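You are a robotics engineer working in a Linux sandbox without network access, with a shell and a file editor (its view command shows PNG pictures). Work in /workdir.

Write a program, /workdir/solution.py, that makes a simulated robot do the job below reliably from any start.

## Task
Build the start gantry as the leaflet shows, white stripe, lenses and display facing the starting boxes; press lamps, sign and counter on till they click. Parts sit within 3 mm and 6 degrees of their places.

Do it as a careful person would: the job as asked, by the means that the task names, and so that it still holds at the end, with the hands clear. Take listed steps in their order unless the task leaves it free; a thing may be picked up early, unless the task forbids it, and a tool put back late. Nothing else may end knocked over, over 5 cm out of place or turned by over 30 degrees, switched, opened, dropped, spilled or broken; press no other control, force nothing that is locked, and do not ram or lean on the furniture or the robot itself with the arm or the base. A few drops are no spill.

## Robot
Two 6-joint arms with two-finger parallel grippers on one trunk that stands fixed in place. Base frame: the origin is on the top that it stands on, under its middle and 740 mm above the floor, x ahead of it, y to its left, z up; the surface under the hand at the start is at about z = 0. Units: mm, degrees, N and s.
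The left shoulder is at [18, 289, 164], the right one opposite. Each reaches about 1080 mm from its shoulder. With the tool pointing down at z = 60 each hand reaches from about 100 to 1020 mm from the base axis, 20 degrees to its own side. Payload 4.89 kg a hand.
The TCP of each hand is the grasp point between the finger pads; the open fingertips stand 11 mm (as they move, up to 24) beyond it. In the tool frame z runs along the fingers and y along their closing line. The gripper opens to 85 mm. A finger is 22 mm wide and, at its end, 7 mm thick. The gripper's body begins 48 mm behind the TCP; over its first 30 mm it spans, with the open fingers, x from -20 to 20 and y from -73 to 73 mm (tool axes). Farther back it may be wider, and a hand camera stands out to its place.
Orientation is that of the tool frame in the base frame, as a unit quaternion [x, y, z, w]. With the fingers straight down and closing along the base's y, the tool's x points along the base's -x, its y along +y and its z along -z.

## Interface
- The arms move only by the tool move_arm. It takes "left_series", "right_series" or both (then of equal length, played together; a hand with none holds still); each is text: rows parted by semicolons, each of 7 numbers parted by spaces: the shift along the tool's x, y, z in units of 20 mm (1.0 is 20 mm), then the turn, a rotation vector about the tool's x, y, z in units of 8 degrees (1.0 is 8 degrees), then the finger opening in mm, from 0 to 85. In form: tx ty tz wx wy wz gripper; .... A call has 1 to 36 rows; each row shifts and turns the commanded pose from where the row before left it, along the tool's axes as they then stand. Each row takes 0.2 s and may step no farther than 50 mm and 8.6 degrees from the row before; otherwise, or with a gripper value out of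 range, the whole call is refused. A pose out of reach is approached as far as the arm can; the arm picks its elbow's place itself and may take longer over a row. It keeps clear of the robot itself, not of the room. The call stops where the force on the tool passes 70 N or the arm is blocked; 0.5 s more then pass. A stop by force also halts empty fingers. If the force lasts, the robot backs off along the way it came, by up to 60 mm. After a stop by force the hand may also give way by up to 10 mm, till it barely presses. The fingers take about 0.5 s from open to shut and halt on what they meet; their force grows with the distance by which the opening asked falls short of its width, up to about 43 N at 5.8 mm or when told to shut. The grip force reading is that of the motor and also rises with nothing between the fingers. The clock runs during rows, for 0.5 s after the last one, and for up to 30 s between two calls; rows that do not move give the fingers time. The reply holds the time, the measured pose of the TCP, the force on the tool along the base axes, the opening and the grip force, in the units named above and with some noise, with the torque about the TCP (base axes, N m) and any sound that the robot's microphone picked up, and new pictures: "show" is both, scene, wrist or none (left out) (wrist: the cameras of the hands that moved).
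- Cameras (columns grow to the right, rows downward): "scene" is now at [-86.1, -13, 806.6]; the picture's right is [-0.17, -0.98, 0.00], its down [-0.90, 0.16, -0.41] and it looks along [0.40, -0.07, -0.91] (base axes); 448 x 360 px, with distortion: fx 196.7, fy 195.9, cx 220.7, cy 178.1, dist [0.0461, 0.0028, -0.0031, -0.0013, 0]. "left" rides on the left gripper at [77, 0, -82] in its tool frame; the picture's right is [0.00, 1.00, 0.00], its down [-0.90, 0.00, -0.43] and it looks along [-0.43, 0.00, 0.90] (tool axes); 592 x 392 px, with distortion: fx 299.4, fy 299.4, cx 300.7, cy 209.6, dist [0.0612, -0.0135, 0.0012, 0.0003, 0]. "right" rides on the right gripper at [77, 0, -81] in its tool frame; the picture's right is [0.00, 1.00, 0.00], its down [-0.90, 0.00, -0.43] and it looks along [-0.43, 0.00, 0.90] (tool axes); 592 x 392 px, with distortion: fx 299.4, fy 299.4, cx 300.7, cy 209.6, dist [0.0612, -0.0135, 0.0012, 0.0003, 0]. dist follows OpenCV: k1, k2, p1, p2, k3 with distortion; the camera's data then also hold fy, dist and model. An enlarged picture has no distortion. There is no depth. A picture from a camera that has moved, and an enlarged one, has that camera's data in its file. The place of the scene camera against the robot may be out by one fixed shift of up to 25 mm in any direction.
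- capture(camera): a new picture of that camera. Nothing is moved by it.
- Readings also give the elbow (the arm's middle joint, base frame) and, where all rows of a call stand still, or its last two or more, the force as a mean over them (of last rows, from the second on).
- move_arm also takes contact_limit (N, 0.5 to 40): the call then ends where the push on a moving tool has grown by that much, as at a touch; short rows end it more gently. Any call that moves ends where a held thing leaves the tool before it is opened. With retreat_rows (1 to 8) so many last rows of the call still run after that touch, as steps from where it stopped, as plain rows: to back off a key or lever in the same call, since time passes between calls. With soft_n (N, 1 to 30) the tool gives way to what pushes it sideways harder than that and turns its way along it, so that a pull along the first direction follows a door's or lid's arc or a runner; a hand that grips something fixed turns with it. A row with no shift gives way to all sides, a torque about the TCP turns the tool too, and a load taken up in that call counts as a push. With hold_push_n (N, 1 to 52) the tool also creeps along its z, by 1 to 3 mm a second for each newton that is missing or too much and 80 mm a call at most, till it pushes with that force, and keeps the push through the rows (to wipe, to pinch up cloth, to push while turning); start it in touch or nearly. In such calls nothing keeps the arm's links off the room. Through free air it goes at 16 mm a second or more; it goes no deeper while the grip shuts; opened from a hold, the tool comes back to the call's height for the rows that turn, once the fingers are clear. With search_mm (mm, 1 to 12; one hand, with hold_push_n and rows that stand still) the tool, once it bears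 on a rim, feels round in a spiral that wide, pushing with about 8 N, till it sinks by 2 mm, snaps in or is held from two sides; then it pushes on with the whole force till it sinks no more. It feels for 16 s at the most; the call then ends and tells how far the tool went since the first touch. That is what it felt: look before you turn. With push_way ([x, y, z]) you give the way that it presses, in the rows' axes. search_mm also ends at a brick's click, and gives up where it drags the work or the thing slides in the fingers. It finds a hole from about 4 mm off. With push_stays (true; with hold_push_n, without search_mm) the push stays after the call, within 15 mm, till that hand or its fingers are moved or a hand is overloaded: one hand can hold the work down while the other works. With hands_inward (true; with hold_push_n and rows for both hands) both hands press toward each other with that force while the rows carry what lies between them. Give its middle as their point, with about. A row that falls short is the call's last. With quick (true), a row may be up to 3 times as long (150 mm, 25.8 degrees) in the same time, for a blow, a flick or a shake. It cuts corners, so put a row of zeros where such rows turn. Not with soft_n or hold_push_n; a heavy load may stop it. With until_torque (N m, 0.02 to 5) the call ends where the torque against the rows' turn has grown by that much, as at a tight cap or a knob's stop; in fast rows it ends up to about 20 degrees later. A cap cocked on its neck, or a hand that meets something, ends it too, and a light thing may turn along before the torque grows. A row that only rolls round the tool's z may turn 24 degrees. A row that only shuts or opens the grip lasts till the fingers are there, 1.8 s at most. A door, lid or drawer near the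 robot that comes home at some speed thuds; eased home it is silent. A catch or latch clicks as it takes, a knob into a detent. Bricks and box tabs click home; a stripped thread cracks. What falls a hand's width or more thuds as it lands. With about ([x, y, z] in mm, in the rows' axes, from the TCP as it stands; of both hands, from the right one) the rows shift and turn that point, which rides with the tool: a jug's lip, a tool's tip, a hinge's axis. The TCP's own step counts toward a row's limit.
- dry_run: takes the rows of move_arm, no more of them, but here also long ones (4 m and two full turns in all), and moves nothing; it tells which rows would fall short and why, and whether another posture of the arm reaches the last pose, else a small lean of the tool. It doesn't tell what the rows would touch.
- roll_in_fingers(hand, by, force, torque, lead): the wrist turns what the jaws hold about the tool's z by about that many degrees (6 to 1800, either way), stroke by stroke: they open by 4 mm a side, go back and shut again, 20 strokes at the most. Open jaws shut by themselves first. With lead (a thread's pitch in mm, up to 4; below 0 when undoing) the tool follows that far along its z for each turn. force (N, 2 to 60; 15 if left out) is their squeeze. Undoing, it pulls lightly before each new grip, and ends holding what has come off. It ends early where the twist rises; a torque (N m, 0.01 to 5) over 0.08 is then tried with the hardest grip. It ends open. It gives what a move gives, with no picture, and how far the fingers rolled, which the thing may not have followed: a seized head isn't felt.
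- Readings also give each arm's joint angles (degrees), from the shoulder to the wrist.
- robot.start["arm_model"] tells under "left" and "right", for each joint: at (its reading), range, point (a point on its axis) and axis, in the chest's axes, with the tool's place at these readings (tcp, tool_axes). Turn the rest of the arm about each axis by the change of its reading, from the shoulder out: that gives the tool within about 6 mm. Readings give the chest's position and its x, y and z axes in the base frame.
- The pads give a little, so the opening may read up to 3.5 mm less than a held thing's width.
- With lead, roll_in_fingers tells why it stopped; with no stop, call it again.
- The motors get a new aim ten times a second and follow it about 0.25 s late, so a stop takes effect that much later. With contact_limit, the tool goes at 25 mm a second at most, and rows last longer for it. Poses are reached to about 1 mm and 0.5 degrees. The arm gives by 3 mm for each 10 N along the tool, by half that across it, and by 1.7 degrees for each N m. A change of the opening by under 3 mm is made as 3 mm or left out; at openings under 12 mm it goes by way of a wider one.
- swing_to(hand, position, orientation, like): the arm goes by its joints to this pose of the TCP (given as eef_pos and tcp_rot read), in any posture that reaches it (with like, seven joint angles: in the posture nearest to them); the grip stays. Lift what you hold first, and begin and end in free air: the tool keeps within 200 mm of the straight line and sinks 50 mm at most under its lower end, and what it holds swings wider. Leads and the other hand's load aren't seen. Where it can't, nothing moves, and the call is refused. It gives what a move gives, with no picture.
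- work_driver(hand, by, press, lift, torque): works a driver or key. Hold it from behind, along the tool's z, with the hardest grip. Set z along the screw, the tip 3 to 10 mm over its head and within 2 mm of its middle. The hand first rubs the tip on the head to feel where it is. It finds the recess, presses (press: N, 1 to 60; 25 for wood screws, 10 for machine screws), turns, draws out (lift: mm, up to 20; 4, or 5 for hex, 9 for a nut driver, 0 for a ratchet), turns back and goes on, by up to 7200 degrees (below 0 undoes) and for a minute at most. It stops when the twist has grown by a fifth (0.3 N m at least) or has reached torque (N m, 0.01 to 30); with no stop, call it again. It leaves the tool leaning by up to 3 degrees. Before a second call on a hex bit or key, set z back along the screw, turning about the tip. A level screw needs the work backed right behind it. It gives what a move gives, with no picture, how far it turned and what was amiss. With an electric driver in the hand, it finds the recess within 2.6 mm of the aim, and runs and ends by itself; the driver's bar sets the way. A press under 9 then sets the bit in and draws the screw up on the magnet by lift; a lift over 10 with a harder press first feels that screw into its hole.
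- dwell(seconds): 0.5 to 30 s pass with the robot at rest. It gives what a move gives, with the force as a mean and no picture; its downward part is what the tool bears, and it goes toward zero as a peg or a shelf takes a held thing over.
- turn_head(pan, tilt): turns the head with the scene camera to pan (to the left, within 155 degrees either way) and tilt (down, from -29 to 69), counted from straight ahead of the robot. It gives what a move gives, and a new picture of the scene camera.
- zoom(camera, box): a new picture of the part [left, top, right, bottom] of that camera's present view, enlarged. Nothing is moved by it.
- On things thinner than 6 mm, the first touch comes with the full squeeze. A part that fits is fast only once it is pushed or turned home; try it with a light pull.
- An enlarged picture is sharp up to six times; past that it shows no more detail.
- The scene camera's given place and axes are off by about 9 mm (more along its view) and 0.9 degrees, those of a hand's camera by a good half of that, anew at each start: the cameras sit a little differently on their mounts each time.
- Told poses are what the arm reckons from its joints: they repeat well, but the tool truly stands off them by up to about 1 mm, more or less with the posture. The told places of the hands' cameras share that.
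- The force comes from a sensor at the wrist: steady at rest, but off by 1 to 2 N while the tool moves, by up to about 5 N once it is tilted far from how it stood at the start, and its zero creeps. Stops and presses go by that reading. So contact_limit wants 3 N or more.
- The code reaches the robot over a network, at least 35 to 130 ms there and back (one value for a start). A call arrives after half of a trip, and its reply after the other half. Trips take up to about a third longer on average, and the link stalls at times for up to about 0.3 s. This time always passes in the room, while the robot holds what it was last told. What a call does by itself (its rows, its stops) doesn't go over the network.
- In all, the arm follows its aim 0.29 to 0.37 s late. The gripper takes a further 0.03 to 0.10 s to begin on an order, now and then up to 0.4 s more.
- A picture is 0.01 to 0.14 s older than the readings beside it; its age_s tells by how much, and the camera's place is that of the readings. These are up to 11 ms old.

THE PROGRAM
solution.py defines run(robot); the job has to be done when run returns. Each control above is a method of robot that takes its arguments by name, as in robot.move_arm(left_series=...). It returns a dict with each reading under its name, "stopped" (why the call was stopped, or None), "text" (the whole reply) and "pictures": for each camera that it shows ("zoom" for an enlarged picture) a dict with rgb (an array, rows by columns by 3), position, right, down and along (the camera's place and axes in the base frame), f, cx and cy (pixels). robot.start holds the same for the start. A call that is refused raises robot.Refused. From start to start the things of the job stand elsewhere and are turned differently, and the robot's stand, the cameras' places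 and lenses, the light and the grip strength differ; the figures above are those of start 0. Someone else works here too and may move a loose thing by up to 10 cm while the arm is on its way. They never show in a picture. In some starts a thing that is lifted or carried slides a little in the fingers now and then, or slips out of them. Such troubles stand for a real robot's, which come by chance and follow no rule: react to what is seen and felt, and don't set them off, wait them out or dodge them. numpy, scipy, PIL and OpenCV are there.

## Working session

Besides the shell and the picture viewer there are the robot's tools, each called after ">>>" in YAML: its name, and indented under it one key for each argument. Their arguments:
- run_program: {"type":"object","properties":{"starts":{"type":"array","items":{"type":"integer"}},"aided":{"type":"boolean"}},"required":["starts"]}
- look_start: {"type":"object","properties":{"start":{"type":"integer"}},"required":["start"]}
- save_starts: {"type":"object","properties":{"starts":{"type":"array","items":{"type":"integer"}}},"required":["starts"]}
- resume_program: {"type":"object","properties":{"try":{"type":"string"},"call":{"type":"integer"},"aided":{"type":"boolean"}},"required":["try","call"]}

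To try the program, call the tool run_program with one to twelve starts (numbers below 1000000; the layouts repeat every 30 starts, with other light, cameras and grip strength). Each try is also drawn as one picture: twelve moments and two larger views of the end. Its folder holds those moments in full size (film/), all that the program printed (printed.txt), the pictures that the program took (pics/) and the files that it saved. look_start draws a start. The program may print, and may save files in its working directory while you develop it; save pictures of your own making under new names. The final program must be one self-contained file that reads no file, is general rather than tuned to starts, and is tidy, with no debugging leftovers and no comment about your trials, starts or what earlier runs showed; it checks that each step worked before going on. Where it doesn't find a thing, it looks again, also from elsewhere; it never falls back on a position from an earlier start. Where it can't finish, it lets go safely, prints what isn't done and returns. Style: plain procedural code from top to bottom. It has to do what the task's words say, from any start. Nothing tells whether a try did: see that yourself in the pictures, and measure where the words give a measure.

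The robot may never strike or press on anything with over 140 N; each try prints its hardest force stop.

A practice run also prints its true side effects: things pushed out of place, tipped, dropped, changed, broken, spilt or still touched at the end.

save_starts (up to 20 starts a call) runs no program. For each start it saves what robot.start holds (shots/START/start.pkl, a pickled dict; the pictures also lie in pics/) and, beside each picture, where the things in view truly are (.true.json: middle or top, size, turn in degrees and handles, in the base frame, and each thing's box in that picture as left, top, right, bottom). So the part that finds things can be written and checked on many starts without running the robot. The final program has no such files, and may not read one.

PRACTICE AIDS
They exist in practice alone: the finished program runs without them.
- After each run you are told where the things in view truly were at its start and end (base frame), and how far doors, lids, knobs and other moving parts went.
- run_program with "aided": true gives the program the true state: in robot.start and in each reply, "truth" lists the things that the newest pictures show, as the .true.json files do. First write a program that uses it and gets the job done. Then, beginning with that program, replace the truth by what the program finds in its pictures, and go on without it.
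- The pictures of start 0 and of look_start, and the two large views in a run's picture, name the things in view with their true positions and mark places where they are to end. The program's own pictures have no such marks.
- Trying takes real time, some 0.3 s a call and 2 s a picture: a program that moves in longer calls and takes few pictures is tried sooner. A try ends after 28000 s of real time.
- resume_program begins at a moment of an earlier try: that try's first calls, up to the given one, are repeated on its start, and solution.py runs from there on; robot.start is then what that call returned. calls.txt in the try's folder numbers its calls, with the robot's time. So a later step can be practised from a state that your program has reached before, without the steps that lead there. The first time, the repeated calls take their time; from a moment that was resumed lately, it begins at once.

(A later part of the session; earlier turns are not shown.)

```bash
cd /workdir && cat src/65_find.py
```

```text
# ---------------------------------------------------------------- finding parts

def ramp(x, zero, one):
    return np.clip((x - zero) / (one - zero), 0, 1).astype(np.float32)


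def colour_maps(view):
    """For each colour of the kit and of the table, how much each pixel is of it (0 to 1)."""
    h, s, v = cv2.split(cv2.cvtColor((view["rgb"] * view["gains"] / 255).astype(np.float32), cv2.COLOR_RGB2HSV))
    hues = {"red": (0, 10, 0.53), "yellow": (48, 10, 0.55), "green": (139, 11, 0.57), "blue": (222, 14, 0.45),
            "purple": (263, 14, 0.36), "mat": (156, 18, 0.24), "wood": (22, 14, 0.13)}
    maps = {name: ramp(np.abs(wrap(h - hue)), half + 6, half) * ramp(s, least - 0.05, least + 0.05) * ramp(v, 0.06, 0.14)
            for name, (hue, half, least) in hues.items()}
    maps["mat"] *= 1 - maps["green"]
    maps["dark"] = ramp(v, 0.35, 0.26) * np.maximum(ramp(s, 0.36, 0.26), ramp(v, 0.16, 0.1)) * (1 - maps["wood"])
    maps["pale"] = ramp(s, 0.31, 0.22) * ramp(v, 0.26, 0.35) * (1 - maps["wood"])
    mesh = 2 * int(5 * view["f"] / view["pose"][2, 3]) + 1
    maps["lattice"] = cv2.morphologyEx(maps["pale"], cv2.MORPH_CLOSE, np.ones((mesh, mesh)))
    return maps


def outlines(view, model, T):
    """Outlines (pixels) and colours of a model's pieces, the farthest first."""
    eye = carry(inverse(T), view["pose"][:3, 3])
    pieces = sorted(model["solids"], key=lambda s: -np.linalg.norm(s["corners"].mean(0) - eye))
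    pieces += [p for p in model["patches"] if (eye - p["corners"][0]) @ p["normal"] > 0]
    pixels, depth = project(view, carry(T, np.vstack([p["corners"] for p in pieces])))
    cuts = np.cumsum([len(p["corners"]) for p in pieces])
    return [(pixels[cut - len(p["corners"]):cut], p["colour"]) for p, cut in zip(pieces, cuts)
            if depth[cut - len(p["corners"]):cut].max() > 10]


def covered(view, things, grow):
    """Mask of the pixels that these (model, frame) pairs cover, grown by so many pixels."""
    mask = np.zeros(view["rgb"].shape[:2], np.uint8)
    for model, T in things:
        for pixels, _ in outlines(view, model, T):
            fill(mask, pixels, 1)
    return cv2.dilate(mask, np.ones((2 * grow + 1,) * 2, np.uint8)) > 0


def at_height(view, pixel, height):
    """The point at this height that a pixel shows."""
    ray = view["pose"][:3, :3] @ [*(pixel - view["centre"]) / view["f"], 1]
    return view["pose"][:3, 3] + ray * (height - view["pose"][2, 3]) / min(ray[2], -0.05)


def resting(kind, axes, x, y, floor=MAT):
    """Frame of a part that lies turned by axes with its middle over x, y."""
    middle = axes @ kind["middle"]
    return frame([x - middle[0], y - middle[1], floor - (kind["corners"] @ axes[2]).min()], axes)


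def middle_of(part):
    return carry(part["pose"], part["kind"]["middle"])


def table_depth(view):
    """For each pixel, how far ahead (x) its line of sight meets the table."""
    rows, columns = np.indices(view["rgb"].shape[:2])
    rays = np.dstack([columns - view["centre"][0], rows - view["centre"][1], np.full(rows.shape, view["f"])])
    rays = rays @ view["pose"][:3, :3].T
    return view["pose"][0, 3] + rays[..., 0] * view["pose"][2, 3] / np.maximum(-rays[..., 2], 1)


def telling(job, view, maps, grow):
    """For each colour, the pixels in which no known thing or wide surface could account for it or be in the way."""
    clear = ~(covered(view, view["hand"] + in_sight(job)[1:], grow) | view["blind"])
    masks = dict.fromkeys(maps, clear)
    plate, radius = covered(view, [(PLATE, job["plate"])], grow), 36 * view["f"] / view["pose"][2, 3]
    foreign = (maps["mat"] + maps["wood"] < 0.5) & ~plate & ~covered(view, view["hand"], grow)
    cores = cv2.distanceTransform(np.uint8(foreign), cv2.DIST_L2, 5) > radius
    narrow = clear & (cv2.distanceTransform(np.uint8(~cores), cv2.DIST_L2, 5) > radius + 2)
    masks["dark"] = narrow & ~plate
    masks["pale"] = masks["lattice"] = narrow & ~covered(view, [(PLATE_PRINT, job["plate"])], grow)
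    return masks


def seeds(job, view, maps, masks, kind):
    """Pixels round which there is a spot of a kind's colours."""
    scale = view["f"] / view["pose"][2, 3]
    key = sum(maps[name] * masks[name] for name in kind["colours"])
    if job["mat"] is not None:
        key *= table_depth(view) < job["mat"][1] + 45
    spots = cv2.GaussianBlur(key, (0, 0), 6 * scale) - cv2.GaussianBlur(key, (0, 0), 26 * scale)
    found = []
    while spots.max() > 0.3 and len(found) < 12:
        row, column = np.unravel_index(spots.argmax(), spots.shape)
        found.append(np.array([column, row], float))
        cv2.circle(spots, (int(column), int(row)), int(max(24, 0.6 * kind["radius"]) * scale), 0, -1)
    return found


def colour_pattern(view, kind, T, names):
    """Weights that ask for a part's colours where it shows at T and for others round it; and their corner."""
    pieces = outlines(view, kind, T)
    pixels = np.vstack([p for p, _ in pieces])
    corner = np.floor(pixels.min(0)).astype(int) - 4
    labels = np.zeros((np.ceil(pixels.max(0)).astype(int) + 5 - corner)[::-1], np.uint8)
    for pixels, colour in pieces:
        fill(labels, pixels - corner, names.index(colour) + 1 if colour in names else 9)
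    ring = (cv2.dilate(labels, np.ones((7, 7), np.uint8)) > 0) & (labels == 0)
    pattern = np.dstack([(labels == k + 1) - 0.5 * ring * (name in kind["colours"]) for k, name in enumerate(names)])
    return (pattern / np.abs(pattern).sum()).astype(np.float32), corner


def colour_guesses(view, maps, masks, kind, rests, seed, slack):
    """Ways in which a part may lie near a pixel, going by colours: (likeness, frame), the likeliest first."""
    names = sorted({p["colour"] for p in kind["solids"] + kind["patches"]} - {"any"})
    slack, rim = int(slack * view["f"] / np.linalg.norm(at_height(view, seed, 20) - view["pose"][:3, 3])), 400
    image = np.pad(np.dstack([(2 * maps[name] - 1) * masks[name] for name in names]), ((rim, rim), (rim, rim), (0, 0)))

    def best_shift(axes, pixel, slack):
        height = carry(resting(kind, axes, 0, 0), kind["middle"])[2]
        pattern, corner = colour_pattern(view, kind, resting(kind, axes, *at_height(view, pixel, height)[:2]), names)
        (left, top), (rows, columns) = np.maximum(corner + rim - slack, 0), np.add(pattern.shape[:2], 2 * slack)
        window = image[top:top + rows, left:left + columns]
        if window.shape[:2] != (rows, columns):
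            return -1, axes, pixel, None
        _, likeness, _, best = cv2.minMaxLoc(cv2.matchTemplate(window, pattern, cv2.TM_CCORR))
        pixel = pixel + best - slack
        return likeness, axes, pixel, resting(kind, axes, *at_height(view, pixel, height)[:2])

    rough = []
    for rest in rests:
        span = 360 // kind["turns"] if abs(rest[2, 2]) > 0.99 else 360
        tries = [best_shift(turn("z", yaw) @ rest, seed, slack) for yaw in range(0, span, 15)]
        rough += [t for i, t in enumerate(tries) if t[0] >= max(0.1, tries[i - 1][0], tries[(i + 1) % len(tries)][0])]
    guesses = []
    for best in sorted(rough, key=lambda t: -t[0])[:5 * len(rests) if kind["radius"] < 40 else 4]:
        for step in (7, 3.5, 2, 1)[:1 + int(np.log2(kind["radius"] / 15))]:
            best = max((best_shift(turn("z", a) @ best[1], best[2], 4 + slack // 6) for a in (0, -step, step)), key=lambda t: t[0])
        guesses.append((best[0], best[3]))
    guesses.sort(key=lambda guess: -guess[0])
    return [guess for guess in guesses if guess[0] > max(0.3, guesses[0][0] - 0.2)]


def shrunk(view, scale):
    """A view at a smaller size."""
    rgb = cv2.resize(view["rgb"], None, fx=scale, fy=scale, interpolation=cv2.INTER_AREA)
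    blind = cv2.resize(view["blind"].astype(np.uint8), rgb.shape[1::-1], interpolation=cv2.INTER_NEAREST) > 0
    return {**view, "rgb": rgb, "blind": blind, "f": view["f"] * scale, "centre": (view["centre"] + 0.5) * scale - 0.5}


def on_floor(job, view, wood, kind, T):
    """A frame moved along the line of sight till the part rests on the plate, the mat, or the wood that shows round it."""
    body = covered(view, [(kind, T)], 4)
    ring = covered(view, [(kind, T)], 9) & ~body
    floor = MAT * (1 - np.clip(1.3 * wood[ring].mean(), 0, 1)) if ring.any() else MAT
    middle = carry(T, kind["middle"])
    ray, lowest = middle - view["pose"][:3, 3], carry(T, kind["corners"])[:, 2].min()
    if (np.abs(carry(inverse(job["plate"]), middle + ray / ray[2] * (PLATE_TOP - lowest))[:2]) < [150, 60]).all():
        floor = PLATE_TOP
    return shifted(T, ray / ray[2] * (floor - lowest))


def refit(views, kind, T, others, propped=False):
    """Fit a part that lies flat, or may be propped up: the balance of evidence, the share of edges found, and its frame."""
    tilt = max(1, 70 / kind["radius"])
    rough, fine = [6, 6, 0.05, 0.05, 0.05, 6], [2, 2, 0.15, tilt, tilt, 3]
    if propped:
        T = fit(views, kind, T, [8, 8, 8, 10, 10, 8], (6, 4.5), others)[0]
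        rough = fine = [6, 6, 6, 8, 8, 6]
    T = fit(views, kind, T, rough, (3, 1.9, 1.2), others)[0]
    T, found, matches = fit(views, kind, T, fine, (2, 1.3, 0.9, 0.7), others)
    return sum((m["counts"] * (2 * m["hit"] - 1)).sum() for m in matches), found, T


def close_guesses(job, view, kind, rests, near, propped):
    """Fit every way in which a part may lie near a point of an enlarged view; the best first."""
    scale = view["f"] / np.linalg.norm(near - view["pose"][:3, 3])
    small = shrunk(view, min(1, max(1, 40 / kind["radius"]) / scale))
    maps = colour_maps(small)
    rough = colour_guesses(small, maps, telling(job, small, maps, 1), kind, rests, project(small, near)[0], 6 + 0.1 * kind["radius"])
    frames = [on_floor(job, small, maps["wood"], kind, T) for _, T in rough]
    fits = [refit([view], kind, T, in_sight(job), free) for T in frames for free in {False, propped}]
    return sorted(fits, key=lambda guess: -guess[0])


def in_sight(job, without=None):
    """Models and frames of all known things that may hide a part."""
    return [(PLATE, job["plate"]), (MAST_SHAPE, TOP)] + [(part["kind"], part["pose"]) for part in standing(job, without)]


def twins(kind, T):
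    """The frames in which a part looks just as in T."""
    return [T @ frame(axes=turn("z", 360 * k / kind["turns"])) for k in range(kind["turns"])]


def apart(kind, a, b):
    """Distance and angle between two frames of a part."""
    cosine = max((np.trace(T[:3, :3].T @ b[:3, :3]) - 1) / 2 for T in twins(kind, a))
    angle = np.degrees(np.arccos(np.clip(a[:3, 2] @ b[:3, 2] if kind["turns"] > 4 else cosine, -1, 1)))
    return np.linalg.norm(carry(a, kind["middle"]) - carry(b, kind["middle"])), angle


def believe(part, guesses):
    """Keep the best of the (evidence, share found, frame) guesses as a part's pose, and its rivals beside it."""
    kept = []
    for guess in sorted(guesses, key=lambda guess: -guess[0]):
        if all(apart(part["kind"], guess[2], other[2])[1] > 20 for other in kept):
            kept.append(guess)
    part["guesses"] = [guess for guess in kept[:4] if guess[0] > kept[0][0] - 150]
    part.update(pose=part["guesses"][0][2], sought=False)


def certain(part):
    return len(part["guesses"]) < 2 or part["guesses"][0][0] - part["guesses"][1][0] > 70


def restudy(job, hand, part):
    """Measure a loose part anew from where the hand is. False if it does not show where it was."""
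    kind = part["kind"]
    view = look(job, hand, carry(part["pose"], kind["corners"]), 10)
    if view is None:
        return False
    fits = [refit([view], kind, T, in_sight(job, part)) for _, _, T in part["guesses"]]
    if max(found for _, found, _ in fits) < 0.55:
        return False
    believe(part, [(old[0] + new[0], *new[1:]) for old, new in zip(part["guesses"], fits)])
    return True


def forget(part, fallen=False):
    if part["pose"] is not None:
        part["last"] = middle_of(part)
    part.update(pose=None, hand=None, seated=False, fallen=part["fallen"] or fallen)


def check_parts(job, view, maps):
    """Forget each loose part whose colours a view does not show in its place."""
    for part in standing(job):
        kind = part["kind"]
        pixels, depth = project(view, carry(part["pose"], kind["corners"]))
        if part["seated"] or depth.min() < 60 or not inside(view, pixels, 6).all():
            continue
        unknown = covered(view, view["hand"] + in_sight(job, part), 2) | view["blind"]
        body = covered(view, [(kind, part["pose"])], 0)
        shown = body & ~unknown
        if shown.sum() > 0.5 * body.sum() and sum(maps[c] for c in kind["colours"])[shown].mean() < 0.35:
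            forget(part)


def spot_parts(job, hand, view, maps, any_way):
    """Look in a whole view for the parts that are missing; with any_way, also for such as have fallen over."""
    for kind in [BEAM, COUNTER, BARRIER, *LAMPS, SIGN, TYRE, TOWER]:
        missing = [part for part in job["parts"] if part["kind"] is kind and part["pose"] is None]
        if not missing:
            continue
        fallen = any(part["fallen"] for part in missing)
        rests = kind["rests"] if any_way or fallen else kind["rests"][:kind["usual"]]
        masks = telling(job, view, maps, 2)
        rough = [colour_guesses(view, maps, masks, kind, rests, seed, 8 + 0.55 * kind["radius"])
                 for seed in seeds(job, view, maps, masks, kind)]
        tried = []
        for likeness, T in sorted((guesses[0] for guesses in rough if guesses), key=lambda guess: -guess[0]):
            near = carry(T, kind["middle"])
            if not missing or len(tried) == 5 or likeness < (0.3 if fallen else 0.45):
                break
            if any(np.linalg.norm(place - near) < 20 for place in tried + [middle_of(p) for p in standing(job)]):
                continue
            tried.append(near)
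            close = look(job, hand, carry(T, kind["corners"]), 12 + 0.1 * kind["radius"])
            guesses = close_guesses(job, close, kind, rests, near, fallen) if close else []
            if fallen: DBG("  try", pic(job), kind["name"], near.round(), round(likeness, 2), [(int(g[0]), round(g[1], 2)) for g in guesses[:3]])
            if guesses and guesses[0][1] > 0.55 and guesses[0][0] > 20:
                DBG("spot", kind["name"], near.round(), round(likeness, 2), [(int(g[0]), round(g[1], 2)) for g in guesses[:3]])
                missing.sort(key=lambda part: 1e4 if part["last"] is None else np.linalg.norm(part["last"] - near))
                believe(missing.pop(0), guesses)


# ---------------------------------------------------------------- the room round the kit

def carve(job, view, maps):
    """Lower the heights that unknown things may have, wherever a view sees past them onto the bare table."""
    hand = covered(view, view["hand"], 3) | view["blind"]
    table = maps["mat"] + maps["wood"] > 0.5
    white_or_kit = (maps["pale"] > 0.5) | covered(view, in_sight(job), 4)
    bare = (table | white_or_kit & (table_depth(view) < job["mat"][1])).astype(np.uint8)
    bare = cv2.morphologyEx(cv2.morphologyEx(bare, cv2.MORPH_CLOSE, np.ones((5, 5))), cv2.MORPH_OPEN, np.ones((9, 9)))
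    for level in (MAT, 15, 30, 50, 75, 110):
        if level < view["pose"][2, 3] - 60:
            free = on_plane(view, np.float32(bare * ~hand), frame([0, 0, level]), *GRID) > 0.9
            job["heights"][free] = np.minimum(job["heights"][free], level)


def map_room(job):
    """From the carved heights, what the hand and the arm have to stay above.

    Behind the mat stand the leaflets, which lean back, and behind them the wall.
    """
    x, y = np.meshgrid(*GRID, indexing="ij")
    heights, (front, back, right, _) = job["heights"], job["mat"]
    for part in standing(job):
        outline = np.zeros(x.shape, np.uint8)
        fill(outline, np.column_stack(cells(carry(part["pose"], part["kind"]["corners"]))[::-1]), 1)
        heights[cv2.dilate(outline, np.ones((5, 5))) > 0] = MAT
    heights[(np.hypot(x - 60, np.abs(y) - 420) < 170) | (np.hypot(x, y) < 150)] = MAT
    heights = np.where((x > back) & (heights >= UNSEEN), 900, heights)
    heights[(heights <= MAT) & ((x < front) | (x > back) | (y < right))] = 0
    for row in np.flatnonzero(GRID[0] > back):
        heights[row] = np.minimum(heights[row], heights[row - 1] + 2.3 * CELL)
    heights[x > back + 200] = 900
    job["near"] = cv2.dilate(heights, np.ones((3, 3)))
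    job["round"] = cv2.dilate(heights, cv2.getStructuringElement(cv2.MORPH_ELLIPSE, (15, 15)))


def scan(job, hand, any_way=False):
    """Take a whole view, and bring the parts' places and the map of the room up to date with it."""
    view = look(job, hand)
    maps = colour_maps(view)
    check_parts(job, view, maps)
    spot_parts(job, hand, view, maps, any_way)
    if job["mat"] is not None:
        carve(job, view, maps)
        map_room(job)
    return view, maps


def overlook(job, hand, target, distance, slopes=(0, 15, 30), toward=None):
    """Bring a camera over a point, at the first of these slopes that the arm can reach."""
    heading = np.degrees(np.arctan2(target[1] + 420 * SIDE[hand], target[0] - 60))
    yaws = [heading + a for a in (0, 45, -45, 90, -90, 135, -135, 180)] if toward is None else [toward]
    return any(travel(job, hand, facing(target, distance + more, yaw, slope), 85)
               for slope in slopes for more in (0, 70) for yaw in yaws)


def mat_edges(shots):
    """Front, back, right and left edge of the green mat, from whole views and their colours."""
    mat = np.any([on_plane(view, maps["mat"], frame([0, 0, MAT]), *GRID) > 0.5 for view, maps in shots], 0)
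    xs, ys = (steps[counts > 0.4 * counts.max()] for steps, counts in zip(GRID, (mat.sum(1), mat.sum(0))))
    return xs.min(), xs.max(), ys.min(), ys.max()


def survey(job):
    """Look over the whole table: for the parts, the mat, and what else stands there."""
    x, y = job["plate"][:2, 3]
    shots = []
    for dx, dy in ((-110, 230), (120, 230), (120, -170), (-60, -170), (-120, 20), (60, 20)):
        if any(travel(job, "right", facing([x + dx + more, y + dy, 0], 430, 0, 0), 85) for more in (0, 40, 80)):
            shots.append(scan(job, "right"))
    job["mat"] = mat_edges(shots)
    for view, maps in shots:
        carve(job, view, maps)
    map_room(job)


def search(job, kind):
    """Look for missing parts round where they were, then from ever other places: longest for those of a kind."""
    def wanted():
        return [p for p in job["parts"] if p["pose"] is None and (p["kind"] is kind or not p["sought"])]

    x, y = job["plate"][:2, 3]
    places = [part["last"][:2] for part in wanted() if part["last"] is not None]
    places += [(x + dx, y + dy) for dx, dy in ((0, 0), (-220, -280), (-220, 0), (-220, 280), (0, 300), (170, 300),
                                               (140, 0), (170, -250), (0, -250))]
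    for hand, distance, slopes in (("right", 340, (0, 15, 30)), ("right", 330, (35, -25)), ("left", 380, (10, 30))):
        for place in places:
            if not wanted():
                return
            use_hand(job, hand)
            if overlook(job, hand, [*place, 0], distance, slopes):
                scan(job, hand, any_way=True)
        for part in wanted():
            part.update(fallen=True, sought=True)


def look_aslant(job, hand, part, toward):
    """Bring a camera to look at a part slantwise, toward a heading."""
    return (overlook(job, hand, middle_of(part), 250, (40, 28), toward)
            or overlook(job, hand, middle_of(part), 250, (-22,), toward + 180))


def study_fallen(job, hand, part):
    """Measure a part that may lie anyhow, propped on something too, in views from several sides."""
    kind, views, guesses = part["kind"], [], part["guesses"]
    others = {**job, "parts": [p for p in job["parts"] if p is not part]}
    for toward in (0, 120, 240, 60, 300):
        if len(views) < 3 and look_aslant(job, hand, part, toward):
            views.append(look(job, hand, carry(part["pose"], kind["corners"]), 18))
            guesses = guesses + close_guesses(others, views[-1], kind, kind["rests"], middle_of(part), True)[:5]
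    fits = [refit(views, kind, T, in_sight(others), True) for _, _, T in guesses]
    if views:
        believe(part, fits)
        DBG("  fallen", pic(job), len(views), [(int(g[0]), round(g[1], 2), rest_of(kind, g[2])) for g in part["guesses"]], middle_of(part).round(1), part["pose"][2, :3].round(2))
    if part["guesses"][0][1] < 0.5:
        forget(part)


def inspect(job, hand, part):
    """Look at a loose part from near by, and from its ends till it is clear which way round it lies."""
    if overlook(job, hand, middle_of(part), 300):
        scan(job, hand)
        if part["pose"] is None or not (part["fallen"] or restudy(job, hand, part)):
            forget(part)
            scan(job, hand, any_way=True)
    if part["pose"] is not None and part["fallen"]:
        study_fallen(job, hand, part)
    for angle in (0, 180, 50, 230, -50, 130):
        if part["pose"] is None or certain(part):
            break
        way = part["pose"][:3, 2] if abs(part["pose"][2, 2]) < 0.7 else part["pose"][:3, 1]
        if look_aslant(job, hand, part, np.degrees(np.arctan2(way[1], way[0])) + angle):
            restudy(job, hand, part)
```

```bash
cd /workdir && cat src/70_plan.py
```

```text
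# ---------------------------------------------------------------- choosing grips and places

APPROACH = frame([0, 0, -45])


def grips_of(kind):
    """Every way in which the hand can hold a part, with the tool's frame in the part's."""
    if "holds" in kind:
        return kind["holds"]
    kind["holds"] = []
    for number, (axis, width, middle) in enumerate(kind["grips"]):
        closing = np.eye(3)["xyz".index(axis)]
        start = np.array([0, 1.0, 0]) if axis == "z" else np.array([0, 0, -1.0])
        tip, skin = fingertip(width), hand_skin(width + 2)
        wanted = np.where(skin[:, 2] < tip - 39, 4, 0.5)
        pad = np.array([[x, width / 2 - 1, tip - z] for x in np.arange(-10.5, 11) for z in np.arange(0.5, 30)])
        slides = (0, -2, 2, -4, 4) if number >= kind["last_grips"] and kind["radius"] < 40 else (0,)
        holds = []
        for angle, depth, slide in itertools.product(range(0, 360, 15), (11, 8, 5, 3, 1, -1, -3), slides):
            along = turn(axis, angle) @ start
            across = np.cross(closing, along)
            tool = frame(middle + (depth - tip) * along + slide * across, np.column_stack([across, closing, along]))
            area = np.any([gaps(carry(tool, pad), s) < 0 for s in kind["bulk"]], 0).sum()
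            for tool in (tool, tool @ frame(axes=turn("z", 180))):
                if area > 35 and all((gaps(carry(tool, skin), s) > wanted).all() for s in kind["bulk"]):
                    holds.append({"frame": tool, "width": width, "last": number < kind["last_grips"] and along[2] < -0.85,
                                  "next": {}, "cost": 5 * number + abs(slide) + 11 - depth + 1500 / min(area, 400)})
        kind["holds"] += holds
    return kind["holds"]


def tilt_of(tool):
    return np.degrees(np.arccos(np.clip(-tool[2, 2], -1, 1)))


def rest_of(kind, T):
    """Which of its rests a part at T is nearest to."""
    ups = np.array([twin[2, :3] for twin in twins(kind, T)])
    return int(np.argmax([(ups @ rest[2]).max() for rest in kind["rests"]]))


def hold_cost(grip, T, floor=MAT):
    """How poor a grip on a part at T is by its tilt and by its fingertips' nearness to the floor; inf if it is no use."""
    tool = T @ grip["frame"]
    lowest = tool[2, 3] + fingertip(grip["width"]) * tool[2, 2] - 11 * abs(tool[2, 0]) - grip["width"] / 2 * abs(tool[2, 1])
    if abs(tool[2, 1]) > 0.25 or tool[2, 2] > -0.34 or lowest < floor + 1:
        return np.inf
    return tilt_of(tool) ** 2 / 40 + 6 * max(0, floor + 3 - lowest)


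def next_cost(kind, rest, grip):
    """How poor a grip is for the next step from a rest: into the seat, or to a better rest. Gives that rest too."""
    if kind["ranks"][rest] == 0:
        return (0 if grip["last"] else np.inf), 0
    if rest not in grip["next"]:
        grip["next"][rest] = min((hold_cost(grip, resting(kind, kind["rests"][k], 0, 0)), k)
                                 for k, rank in enumerate(kind["ranks"]) if rank < kind["ranks"][rest])
    return grip["next"][rest]


def lift_off(job, hand, grip, T, solids, room=0):
    """Where a hand can lift a part that lies at T: straight up, or else back the way it came. None if neither."""
    tool = T @ grip["frame"]
    for end in (shifted(tool, [0, 0, 40]), shifted(tool, [0, 0, 12]) @ APPROACH):
        if room_left(job, hand, line(tool, end, 25), grip["width"], solids) >= room:
            return end
    return None


def grip_room(job, hand, grip, T, solids, gap, lift=40):
    """Room to spare for a hand that comes to a part at T with the fingers wider by gap, shuts, and lifts."""
    tool = T @ grip["frame"]
    room = room_left(job, hand, [shifted(tool, [0, 0, z]) for z in range(0, lift + 1, 20)], grip["width"], solids)
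    if room < 0:
        return room
    return min(room, room_left(job, hand, [tool, tool @ frame([0, 0, -20]), tool @ APPROACH], grip["width"] + gap, solids))


def with_other_parked(job, hand):
    return {**job, "aim": {hand: job["aim"][hand], OTHER[hand]: rest_frames(OTHER[hand])[0]}}


def strain(hand, tools):
    """How awkward these tool frames are for an arm."""
    joints, leeway, _ = arm_pose(hand, np.array(tools))
    return np.abs(joints[:, 5]) / 30 + 2 * np.maximum(0, 6 - leeway) + 1e3 * (leeway < 0)


def ranked_grips(kind, T, later_cost):
    """The (cost, grip, frame of the part) of all grips on a part at T that later_cost does not rule out."""
    floor = min(MAT, carry(T, kind["corners"])[:, 2].min())
    tries = [(hold_cost(grip, twin, floor), grip, twin) for twin in twins(kind, T) for grip in grips_of(kind)]
    tries = [(cost + grip["cost"] + later_cost(grip), grip, twin) for cost, grip, twin in tries if cost < np.inf]
    return sorted((way for way in tries if way[0] < np.inf), key=lambda way: way[0])


def ways_to_take(job, hand, part, solids, later_cost):
    """Yield the (grip, frame of the part) for which there is room, the best first."""
    tries = ranked_grips(part["kind"], part["pose"], later_cost)
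    if not tries:
        return
    tools = np.array([twin @ grip["frame"] for _, grip, twin in tries])
    costs = strain(hand, tools) + [way[0] for way in tries]
    for failed in part["failed"]:
        costs += 30 * (np.linalg.norm((tools - failed)[:, :3] * [60, 60, 60, 1], axis=(1, 2)) < 30)
    for k in np.argsort(costs)[:(costs < 1e3).sum()]:
        if grip_room(job, hand, *tries[k][1:], solids, 16, 0) >= 0 and lift_off(job, hand, *tries[k][1:], solids) is not None:
            yield tries[k][1:]


def has_route(job, plan, solids):
    hand, grip, kind = plan["hand"], plan["grip"], plan["part"]["kind"]
    load = carry(inverse(grip["frame"]), kind["skin"])
    lifted, hover = lift_off(job, hand, grip, plan["from"], solids), shifted(plan["to"] @ grip["frame"], [0, 0, 40])
    return route(job, hand, lifted, hover, grip["width"], solids, load) is not None


def plan_to_seat(job, hand, part, seat):
    """A way to bring a part straight into its place, or None."""
    kind, solids, job = part["kind"], obstacles(job, part), with_other_parked(job, hand)
    seats = twins(kind, seat)
    for grip, twin in ways_to_take(job, hand, part, solids, lambda grip: next_cost(kind, 0, grip)[0]):
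        rooms = np.array([grip_room(job, hand, grip, T, solids, 10) for T in seats])
        for k in np.argsort(strain(hand, np.array(seats) @ grip["frame"]) - np.minimum(rooms, 4)):
            plan = {"hand": hand, "part": part, "grip": grip, "from": twin, "to": seats[k], "seat": True}
            if rooms[k] >= 0 and has_route(job, plan, solids):
                return plan
    return None


def free_spots(job, part, away):
    """Places on the mat or on the wood before it, the best first; and a map of the distance from all else."""
    x, y = np.meshgrid(*GRID, indexing="ij")
    front, back, right, left = job["mat"]
    taken = np.zeros(x.shape, np.uint8)
    for model, T in in_sight(job, part):
        fill(taken, np.column_stack(cells(carry(T, model["corners"]))[::-1]), 1)
    taken[(job["near"] > MAT) | (np.hypot(x - 60, np.abs(y) - 420) < 230)] = 1
    clear = cv2.distanceTransform(1 - taken, cv2.DIST_L2, 5) * CELL
    spots = []
    for floor, nearest, farthest in ((MAT, front, back), (0, 90, front)):
        inner = np.min([x - nearest, farthest - x, y - right, left - y], 0)
        for i, j in itertools.product(range(0, x.shape[0], 5), range(0, x.shape[1], 5)):
            if inner[i, j] > 32 and clear[i, j] > 40 and (away is None or np.hypot(x[i, j] - away[0], y[i, j] - away[1]) > 130):
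                way = np.linalg.norm(middle_of(part)[:2] - [x[i, j], y[i, j]])
                spots.append((way / 12 - min(clear[i, j], 85) + 25 * (floor == 0), x[i, j], y[i, j], floor))
    return [spot[1:] for spot in sorted(spots)], clear


def ways_to_set_down(job, hand, part, grip, rest, spots, clear, solids):
    """Yield frames of a part that is held by grip and set down on a free spot, turned by rest."""
    kind = part["kind"]
    for x, y, floor in spots:
        ends = np.array([resting(kind, turn("z", yaw) @ rest, x, y, floor) for yaw in range(0, 360, 30)])
        joints, leeway, _ = arm_pose(hand, ends @ grip["frame"])
        for k in np.argsort(np.abs(joints[:, 5]) + np.abs(joints[:, 4] - 90)):
            if (leeway[k] > 8 and clear[cells(carry(ends[k], kind["skin"]))].min() > 22
                    and grip_room(job, hand, grip, ends[k], solids, 12) >= 0):
                yield ends[k]


def easy_to_take(job, kind, T, next_grips, solids):
    """Whether the right hand has plenty of room for one of next_grips on a part at T."""
    job = with_other_parked(job, "right")
    return any(strain("right", [T @ grip["frame"]])[0] < 6 and grip_room(job, "right", grip, T, solids, 16) >= 0
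               and grip_room(job, "right", grip, shifted(T, [0, 0, 8]), solids, 28) > 2 for grip in next_grips)


def plan_to_table(job, hand, part, away=None):
    """A way to set a part down on a free spot where it is easy to take again, or None.

    It comes to lie in a better rest; or, with away, as it lies now but far from that point.
    """
    kind, solids, job = part["kind"], obstacles(job, part), with_other_parked(job, hand)
    now = rest_of(kind, part["pose"])
    spots, clear = free_spots(job, part, away)
    later = solids + [s for other, seat in STEPS for s in placed(other["bulk"], job["plate"] @ frame(seat))]

    def outcome(grip):
        return next_cost(kind, now, grip) if away is None else (hold_cost(grip, resting(kind, kind["rests"][now], 0, 0)), now)

    @functools.cache
    def next_grips(rest):
        ways = ranked_grips(kind, resting(kind, kind["rests"][rest], 0, 0), lambda grip: next_cost(kind, rest, grip)[0])
        return [grip for _, grip, twin in ways if np.allclose(twin[:3, :3], kind["rests"][rest])][:2]

    for grip, twin in itertools.islice(ways_to_take(job, hand, part, solids, lambda grip: outcome(grip)[0]), 10):
        rest = outcome(grip)[1]
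        for T in itertools.islice(ways_to_set_down(job, hand, part, grip, kind["rests"][rest], spots[:60], clear, solids), 120):
            plan = {"hand": hand, "part": part, "grip": grip, "from": twin, "to": T, "seat": False}
            if easy_to_take(job, kind, T, next_grips(rest), later) and has_route(job, plan, solids):
                return plan
    return None


def plan_move(job, part, seat):
    """The next move that brings a part nearer to its seat: into it, to a better rest, or to a roomier spot."""
    upright = rest_of(part["kind"], part["pose"]) == 0
    for hand in SIDE:
        plan = plan_to_seat(job, hand, part, seat) if upright else plan_to_table(job, hand, part)
        plan = plan or plan_to_table(job, hand, part, middle_of(part))
        if plan:
            return plan
    return None


def plan_to_clear(job, part, seat):
    """A move that takes a loose part out of another's way, or None."""
    others = sorted((p for p in loose(job) if p is not part), key=lambda p: np.linalg.norm(middle_of(p) - middle_of(part)))
    for count, other in enumerate(others[:3], 1):
        if plan_move({**job, "parts": [p for p in job["parts"] if all(p is not q for q in others[:count])]}, part, seat):
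            return next(filter(None, (plan_to_table(job, hand, other, middle_of(part)) for hand in SIDE)), None)
    return None


def ways_to_pinch(job, part):
    """Yield rough grips on a small part that no proper grip gets at: tool frame, opening, and where to lift it."""
    solids, job = obstacles(job, part), with_other_parked(job, "right")
    floor = carry(part["pose"], part["kind"]["corners"])[:, 2].min()
    tools = [downward([*middle_of(part)[:2], floor + 2], yaw, tilt) @ frame([-11 * (tilt > 0), 0, -fingertip(45)])
             for tilt in (0, 15, 30, 45, 55) for yaw in range(0, 360, 10)]
    for tool in sorted(tools, key=lambda tool: -abs(tool[:3, 1] @ part["pose"][:3, 0])):
        grip = {"frame": inverse(part["pose"]) @ tool, "width": min(69, round(2 * part["kind"]["radius"]))}
        lifted = lift_off(job, "right", grip, part["pose"], solids)
        if lifted is not None and grip_room(job, "right", grip, part["pose"], solids, 16, 0) >= 0:
            yield tool, grip["width"] + 16, lifted
```

```bash
cd /workdir && cat src/80_work.py
```

```text
# ---------------------------------------------------------------- handling parts

GIVE = 0.3  # mm by which the arm gives for each newton


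def tool_now(job, hand):
    return tool_frame(job["reading"], hand)


def present_grip(part):
    return {"frame": inverse(part["in_hand"]), "width": part["width"]}


def let_go(job, part, gap=12):
    """Open the fingers and draw them back."""
    hand = part["hand"]
    set_fingers(job, hand, part["width"] + gap)
    part["hand"] = None
    glide(job, hand, job["aim"][hand] @ APPROACH)


def still_held(job, part):
    """Check by the fingers' opening that a part is in the hand; if it has dropped out, forget where it is."""
    hand = part["hand"]
    if hand is None:
        return False
    part["pose"] = tool_now(job, hand) @ part["in_hand"]
    if not fingers_met(job, hand):
        return True
    DBG("LOST", part["kind"]["name"], middle_of(part).round(), job["reading"]["text"].split("\n")[-1][:60])
    let_go(job, part)
    forget(part, fallen=True)
    return False


def lay_down(job, part):
    """Lower a part that hangs in the fingers anyhow onto a free spot, and let go when it touches."""
    hand, height = part["hand"], 2 * part["kind"]["radius"] + 20
    DBG("LAY DOWN", part["kind"]["name"])
    spots, clear = free_spots(job, part, None)
    spots.sort(key=lambda spot: -min(clear[cells(np.array(spot))], part["kind"]["radius"] + 45))
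    ends = [downward([x, y, min(height, 150)], yaw) for x, y, _ in spots[:30] for yaw in range(0, 360, 45)]
    for end in ends:
        low = frame([*end[:2, 3], 30], end[:3, :3])
        if fingers_met(job, hand) or room_left(job, hand, [low], 85, obstacles(job)) >= 0 and travel(job, hand, end):
            break
    if still_held(job, part):
        glide(job, hand, shifted(job["aim"][hand], [0, 0, 27 - job["aim"][hand][2, 3]]), 4, contact_limit=4)
    if still_held(job, part):
        let_go(job, part, 24)
        forget(part, fallen=True)


def fit_in_hand(view, kind, in_hand, width):
    """The share of edges found and the frame of a part between the pads, where it may have sunk or turned.

    One view tells little of its distance, so the smallest and likeliest change that fits is believed.
    """
    tool = view["tool"]
    down = unit(-tool[2, :3] * [1, 0, 1])
    pivot = tool @ frame([0, 0, fingertip(width) - 10], np.column_stack([np.cross([0, 1, 0], down), [0, 1, 0], down]))
    rest = inverse(pivot) @ tool @ in_hand

    def attempt(slid, sunk, angle, reaches):
        start = pivot @ nudge([slid, 0, sunk, 0, angle, 0]) @ rest
        spread = [0.5, 1, 1 if sunk else 0.4, 1.2, 3 if angle else 1, 1.2]
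        T, found, _ = fit([view], kind, start, spread, reaches, pivot=pivot)
        change = inverse(pivot) @ T @ inverse(rest)
        (slid, _, sunk), angle = change[:3, 3], rotation_vector(change[:3, :3])[1]
        doubt = (min(0.02 * slid ** 2, 0.2) + min(0.02 * sunk ** 2, 0.07 + 0.004 * abs(sunk) + 0.06 * (sunk < 0))
                 + min(0.003 * angle ** 2, 0.06 + 0.002 * abs(angle)))
        return found - doubt, found, inverse(tool) @ pivot @ nudge([slid, 0, sunk, 0, angle, 0]) @ rest

    best = attempt(0, 0, 0, (2, 1.6, 1.4))
    for enough, slides, angles in ((0.83, (0,), (0, -8, 8)), (0.75, (0, -4, 4), (0, -9, 9, -18, 18)),
                                   (0.6, (0, -6, 6), (-28, 28, -40, 40, -55, 55))):
        if best[0] < enough:
            starts = itertools.product(slides, (0, 4.5, 9, 14, -4), angles, ((2, 1.6, 1.4), (3.5, 2.2, 1.4)))
            best = max([best] + [attempt(*start) for start in starts], key=lambda guess: guess[0])
    return best[1:]


def measure_in_hand(job, part):
    """See how a part sits between the fingers; if that is unclear, lay it down. True if it is still held."""
    if not still_held(job, part):
        return False
    kind, hand = part["kind"], part["hand"]
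    corners = np.clip(carry(part["in_hand"], kind["corners"]), [-150, -60, -20], [60, 60, 200])
    found, in_hand = fit_in_hand(look(job, hand, carry(tool_now(job, hand), corners), 14), kind, part["in_hand"], part["width"])
    if found < 0.6 or np.greater(apart(kind, in_hand, part["in_hand"]), (2, 3)).any(): DBG("  in hand", kind["name"], pic(job), round(found, 2), np.round(apart(kind, in_hand, part["in_hand"]), 1), job["reading"][hand + "_grip_width"])
    if found > 0.5 and abs(job["reading"][hand + "_grip_width"] - part["width"]) < 4.5:
        part["in_hand"] = in_hand
    else:
        lay_down(job, part)
    return still_held(job, part)


def take(job, plan):
    """Grip a part as planned and lift it. False if it is not in the hand then."""
    hand, part, grip = plan["hand"], plan["part"], plan["grip"]
    kind, before, tool = part["kind"], part["pose"], plan["from"] @ grip["frame"]
    if not travel(job, hand, tool @ APPROACH, grip["width"] + 16):
        DBG("NO WAY to take", kind["name"])
        part["failed"].append(tool)
        return False
    if not restudy(job, hand, part):
        DBG("GONE", kind["name"], pic(job))
        part["failed"].append(tool)
        forget(part)
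        return False
    T = max(twins(kind, part["pose"]), key=lambda twin: np.trace(twin[:3, :3].T @ plan["from"][:3, :3]))
    distance, angle = apart(kind, before, T)
    tool, solids = T @ grip["frame"], obstacles(job, part)
    DBG("take", kind["name"], hand[0], pic(job), middle_of(part).round(), round(part["guesses"][0][1], 2), round(distance, 1), round(angle, 1), "tilt", round(tilt_of(tool)), "seat" if plan["seat"] else "")
    if distance > 5 or angle > 9:
        return False
    part["failed"].append(tool)
    lifted = lift_off(job, hand, grip, T, solids, -2)
    if lifted is None or grip_room(job, hand, grip, T, solids, 16, 0) < -2:
        DBG("NO ROOM")
        return False
    glide(job, hand, tool @ frame([0, 0, -35]))
    if not glide(job, hand, tool, 9, contact_limit=9) and np.linalg.norm(tool_now(job, hand)[:3, 3] - tool[:3, 3]) > 3:
        DBG("BLOCKED", tool_now(job, hand)[:3, 3] - tool[:3, 3], job["reading"]["text"].split("\n")[-1][:200])
        glide(job, hand, tool @ APPROACH)
        return False
    off = inverse(tool_now(job, hand)) @ tool
    part.update(hand=hand, width=grip["width"], fallen=False,
                in_hand=nudge([off[0, 3], 0, off[2, 3], 0, rotation_vector(off[:3, :3])[1], 0]) @ inverse(grip["frame"]))
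    if abs(set_fingers(job, hand, 0) - grip["width"]) > 4:
        DBG("MISSED", kind["name"], job["reading"][hand + "_grip_width"])
        let_go(job, part, 16)
        forget(part, fallen=True)
        return False
    follow(job, hand, [shifted(tool, [0, 0, 6])] + line(shifted(tool, [0, 0, 6]), lifted, 10))
    return measure_in_hand(job, part)


def pinch_out(job, part):
    """Fetch a small part into the open with a rough grip, which turns it between the pads. False if there is none."""
    use_hand(job, "right")
    for tool, opening, lifted in itertools.islice(ways_to_pinch(job, part), 0, 40, 4):
        if travel(job, "right", tool @ APPROACH, opening):
            glide(job, "right", tool, 6, contact_limit=6)
            width = round(set_fingers(job, "right", 0))
            DBG("PINCH", part["kind"]["name"], width, "tilt", round(tilt_of(tool)), (tool_now(job, "right") - tool)[:3, 3].round(1))
            part.update(hand="right", width=width, in_hand=inverse(tool_now(job, "right")) @ part["pose"])
            follow(job, "right", [shifted(tool, [0, 0, 6])] + line(shifted(tool, [0, 0, 6]), lifted, 10))
            if still_held(job, part):
                lay_down(job, part)
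            return True
    return False


def move_held(job, part, T, height, step, **options):
    """Move a held part straight to a height over T."""
    return glide(job, part["hand"], shifted(T, [0, 0, height]) @ inverse(part["in_hand"]), step, **options)


def bring_over(job, part, T, height):
    """Carry a held part till it hovers over T with room to go on, watching how it sits in the hand."""
    hand = part["hand"]
    for _ in range(4):
        before = part["in_hand"]
        if grip_room(job, hand, present_grip(part), T, obstacles(job), 10) < -3:
            DBG("NO ROOM over")
            return False
        arrived = travel(job, hand, shifted(T, [0, 0, 42]) @ inverse(before)) and move_held(job, part, T, height, 10, contact_limit=10)
        if not measure_in_hand(job, part):
            return False
        distance, angle = apart(part["kind"], before, part["in_hand"])
        if distance < 2.5 and angle < 3:
            if not arrived: DBG("NO WAY over")
            return arrived
        glide(job, hand, shifted(job["aim"][hand], [0, 0, 20]), 10)
    return False


def set_down(job, part, T):
    """Lower a held part till the table bears it at T, and let go. If something is in the way, it stays held."""
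    hand = part["hand"]
    if not bring_over(job, part, T, 20):
        return
    if move_held(job, part, T, 8, 6, contact_limit=6):
        move_held(job, part, T, -3, 2, contact_limit=4)
    if not still_held(job, part):
        return
    DBG("  set down", (part["pose"][:3, 3] - T[:3, 3]).round(1), T[:3, 3].round(), "tilt", round(tilt_of(job["aim"][hand])))
    if part["pose"][2, 3] > T[2, 3] + 5:
        DBG("NO FLOOR")
        move_held(job, part, T, 42, 10)
        return
    let_go(job, part)
    believe(part, [(0, 1, T)])
    if not restudy(job, hand, part):
        DBG("NOT THERE", pic(job))
        forget(part, fallen=True)


def put_aside(job, part, away):
    """Set a held part down far from a point, in the best rest that the grip allows."""
    hand, kind = part["hand"], part["kind"]
    DBG("ASIDE", kind["name"])
    spots, clear = free_spots(job, part, away)
    rests = [twin for k in np.argsort(kind["ranks"]) for twin in twins(kind, resting(kind, kind["rests"][k], 0, 0))
             if hold_cost(present_grip(part), twin) < np.inf]
    ends = (T for rest in rests for T in ways_to_set_down(job, hand, part, present_grip(part), rest[:3, :3],
                                                          spots[:60], clear, obstacles(job)))
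    for T in itertools.islice(ends, 0, 60, 20):
        if part["hand"]:
            set_down(job, part, T)
    if part["hand"]:
        lay_down(job, part)


def push_home(job, part, seat):
    """Lower a held part onto its pegs. True if it is down, and has clicked if it is one that clicks."""
    hand, kind = part["hand"], part["kind"]
    clicks = any(kind is other for other in PRESSED)

    def left_over():
        return (tool_now(job, hand) @ part["in_hand"])[2, 3] - seat[2, 3]

    def is_home():
        return "snap" in job["heard"] if clicks else left_over() < 2

    def note(what):
        DBG("  ", what, ((tool_now(job, hand) @ part["in_hand"])[:3, 3] - seat[:3, 3]).round(1), job["reading"][hand + "_ft_force"][2], "snap" * ("snap" in job["heard"]))

    def press(force):
        glide(job, hand, shifted(job["aim"][hand], [0, 0, (tool_now(job, hand) - job["aim"][hand])[2, 3] - GIVE * force]), 1.5)
        note(f"press {force}")

    job["heard"] = ""
    move_held(job, part, seat, kind["peg"] + 2, 5)
    move_held(job, part, seat, -2, 3, contact_limit=14)
    note("lower")
    if left_over() > kind["peg"] - 3.2 and not fingers_met(job, hand):
        down = job["aim"][hand][:3, :3].T @ [0, 0, -1]
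        if follow(job, hand, [job["aim"][hand]] * 8, hold_push_n=12, search_mm=4, push_way=down.round(4).tolist()):
            job["aim"][hand] = shifted(tool_now(job, hand), [0, 0, -GIVE * job["reading"][hand + "_ft_force"][2]])
        note("SEARCH " + job["reading"]["text"].split("\n")[-1][:120])
    for force in (25, 40) if clicks else (14, 22):
        if not is_home() and not fingers_met(job, hand):
            press(force)
    press(0)
    return still_held(job, part) and is_home()


def sits_in_place(job, hand, part):
    """Whether a part shows in its seat, from where the hand is or from other sides."""
    kind, seat = part["kind"], part["pose"]
    for toward in (None, 0, 60, -60, 180):
        view = look(job, hand, carry(seat, kind["corners"]), 10) if toward is None or look_aslant(job, hand, part, toward) else None
        if view:
            T, found, _ = fit([view], kind, seat, [1] * 6, (2.5, 1.5, 1, 0.8), in_sight(job, part))
            distance, angle = apart(kind, T, seat)
            DBG("  seated", pic(job), round(found, 2), round(distance, 1), round(angle, 1))
            if found > 0.55 and distance < 2.6 and angle < 5:
                return True
    return False


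def seen_seat(job, part, seat):
    """A seat as the camera sees it on the beam or the plate under the hand; None if these are not where they were."""
    view, kind = look(job, part["hand"]), part["kind"]
    supports = [(BEAM, p["pose"]) for p in job["parts"] if p["kind"] is BEAM and p["seated"]] + [(PLATE, job["plate"])]
    for model, place in supports:
        others = [thing for thing in in_sight(job) if thing[0] is not model] + [(kind, view["tool"] @ part["in_hand"])]
        T, found, _ = fit([view], model, place, [1, 1, 0.5, 0.1, 0.1, 0.3], (2.5, 1.5, 1), others, pivot=frame(seat[:3, 3]))
        seen = T @ inverse(place) @ seat
        DBG("  support", pic(job), round(found, 2), (seen[:3, 3] - seat[:3, 3]).round(1), rotation_vector(seen[:3, :3] @ seat[:3, :3].T).round(1)[2])
        if found > 0.5 and apart(kind, seen, seat)[0] < 3:
            return frame([*seen[:2, 3], seat[2, 3]], seat[:3, :3])
    return None


def follow_plate(job):
    """Look for the plate anew; if it has moved, take what is built on it along. Gives the change."""
    before, now = job["plate"], find_plate(job)
    DBG("PLATE", now is not None and (now - before)[:3, 3].round(1))
    if now is None or np.abs(carry(now, PLATE["corners"]) - carry(before, PLATE["corners"])).max() < 2:
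        return np.eye(4)
    job["plate"] = now
    for part in standing(job):
        if part["seated"]:
            part["pose"] = now @ inverse(before) @ part["pose"]
    return now @ inverse(before)


def put_in_place(job, part, seat):
    """Fit a held part into its seat and let go; where that fails, it is still held or lost."""
    hand, kind = part["hand"], part["kind"]
    doubted = any(p["kind"] is BEAM and p["seated"] for p in job["parts"])
    for _ in range(3):
        if not bring_over(job, part, seat, kind["peg"] + 10):
            return
        aim = seen_seat(job, part, seat)
        if aim is None and not doubted:
            seat, doubted = follow_plate(job) @ seat, True
            use_hand(job, hand)
        elif push_home(job, part, seat if aim is None else aim):
            let_go(job, part, 10)
            part.update(pose=seat, seated=True)
            if not sits_in_place(job, hand, part):
                DBG("UNSEATED")
                forget(part, fallen=True)
            return
        elif part["hand"]:
            glide(job, hand, shifted(job["aim"][hand], [0, 0, 25]), 8)
        if not still_held(job, part):
            return


def carry_out(job, plan):
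    """Make one planned move. Where the part cannot go where it should, it is put aside."""
    part = plan["part"]
    use_hand(job, plan["hand"])
    if take(job, plan):
        (put_in_place if plan["seat"] else set_down)(job, part, plan["to"])
    if part["hand"]:
        put_aside(job, part, plan["to"][:3, 3])


def bring(job, kind, place=None, insist=True):
    """Bring a loose part of a kind to its place on the plate; with no place, stand it upright. True if that is done.

    With insist, room is made where no grip gets at the part.
    """
    for _ in range(14):
        seat = None if place is None else job["plate"] @ frame(place)
        search(job, kind)
        parts = [part for part in loose(job) if part["kind"] is kind]
        if not parts:
            break
        part = parts[0] if seat is None else min(parts, key=lambda p: np.linalg.norm(middle_of(p) - seat[:3, 3]) - 1e3 * p["fallen"])
        if seat is None and rest_of(kind, part["pose"]) == 0:
            return True
        use_hand(job, "right")
        inspect(job, "right", part)
        search(job, None)
        if part["pose"] is None or seat is None and rest_of(kind, part["pose"]) == 0:
            continue
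        plan = plan_move(job, part, seat) or insist and plan_to_clear(job, part, seat)
        if plan:
            carry_out(job, plan)
        elif not (insist and kind["radius"] < 40 and pinch_out(job, part)):
            DBG("NO PLAN", kind["name"], middle_of(part).round())
            break
        if part["seated"]:
            return True
    return False


def new_job(robot):
    job = {"robot": robot, "reading": robot.start, "heard": "", "plate": None, "mat": None, "calibrated": [], "mount": {},
           "aim": {hand: tool_frame(robot.start, hand) for hand in SIDE}, "opening": dict.fromkeys(SIDE, 85),
           "error": dict.fromkeys(SIDE, np.eye(4)), "gains": dict.fromkeys(SIDE, np.ones(3)),
           "parts": [{"kind": kind, "pose": None, "last": None, "hand": None, "seated": False, "fallen": False,
                      "sought": False, "failed": []} for kind, _ in STEPS]}
    for name in ("heights", "near", "round"):
        job[name] = np.full([len(steps) for steps in GRID], UNSEEN, np.float32)
    for hand in SIDE:
        shot = robot.start["pictures"][hand]
        axes = Rotation.from_matrix(np.array([shot["right"], shot["down"], shot["along"]]).T).as_matrix()
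        job["mount"][hand] = inverse(job["aim"][hand]) @ frame(shot["position"], axes)
    return job


def build(job):
    for hand in SIDE:
        glide(job, hand, shifted(job["aim"][hand], [0, 0, max(0, 370 - job["aim"][hand][2, 3])]), 40)
    job["plate"] = find_plate(job)
    if job["plate"] is None:
        raise RuntimeError("the start plate was not found")
    use_hand(job, "right")
    survey(job)
    for kind, place in STEPS:
        if kind is TOWER or kind is BEAM:
            for small in PRESSED:
                bring(job, small, insist=kind is BEAM)
        if not bring(job, kind, place):
            raise RuntimeError(f"a {kind['name']} is not in its place")
```

```bash
cd /workdir && cat dev/ed.py && grep -B12 -A8 "SEARCH" runs/018_start9/log.txt | cut -c1-160; grep -B3 -A3 "NO WAY" runs/018_start9/log.txt | cut -c1-160; tail -8 runs/018_start0/calls.txt | cut -c1-150
```

```text
def sub(path, old, new, count=1):
    path='/workdir/src/'+path; s=open(path).read(); assert old in s, (path, old); open(path,'w').write(s.replace(old,new,count))
def between(path, a, b, new):
    path='/workdir/src/'+path; s=open(path).read(); i=s.index(a); j=s.index(b,i) if b else len(s); open(path,'w').write(s[:i]+new+s[j:])
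   press 25 [ 0.7  0.5 -0.1] 18.4 snap
   press 0 [-0.1  0.3 -0.2] 1.1 snap
  seated #144 0.92 1.0 0.4
take yellow lamp r #147 [ 279. -139.   15.] 0.95 0.8 0.2 tilt 0 seat
  support #150 0.81 [-0.4 -0.2 -0. ] 0.0
   lower [ 0.8 -0.2  1.1] 10.5 
   press 25 [1.3 0.2 0.5] 19.6 snap
   press 0 [0.7 0.1 0.6] 1.2 snap
  seated #151 0.96 0.5 0.2
take green lamp r #154 [371. -81.  15.] 0.92 0.7 0.4 tilt 0 seat
  support #157 0.75 [-0.2 -0.   0. ] -0.0
   lower [ 0.8 -0.5  3.9] 0.6 
   SEARCH head pan, tilt: [-37.9, 61.0] [-0.5 -0.2  1.4] 8.4 
   press 25 [ 0.1 -0.6  0.2] 15.6 snap
   press 0 [-0.8 -0.6  0.4] 1.0 snap
  seated #158 0.93 0.9 0.3
take sign r #161 [ 490. -650.   24.] 0.95 0.3 0.3 tilt 0 seat
  support #164 0.92 [-0.4 -0.1 -0. ] 0.0
   lower [0.4 0.3 1. ] 8.3 
   press 25 [ 0.5  0.  -0.1] 16.5 snap
   press 0 [-0.2  0.2  0.1] 0.9 snap
  set down [-0.2  0.   1.1] [ 490. -112.    2.] tilt 60
take yellow lamp r #74 [ 146. -145.   11.] 0.95 0.2 0.2 tilt 0 
  set down [0.  0.2 0. ] [ 292. -147.   15.] tilt 0
NO WAY to take yellow lamp
take yellow lamp r #82 [ 278. -140.   13.] 0.9 2.6 1.0 tilt 46 
  set down [-0.3  0.3  2.8] [ 282. -139.    2.] tilt 43
take green lamp r #89 [ 249. -290.   13.] 0.91 3.6 1.7 tilt 45 
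323 563.1 s move_arm
324 567.7 s move_arm
325 567.8 s capture
326 572.7 s zoom
327 576.4 s move_arm
328 576.5 s capture
329 580.8 s move_arm
330 580.9 s zoom
```

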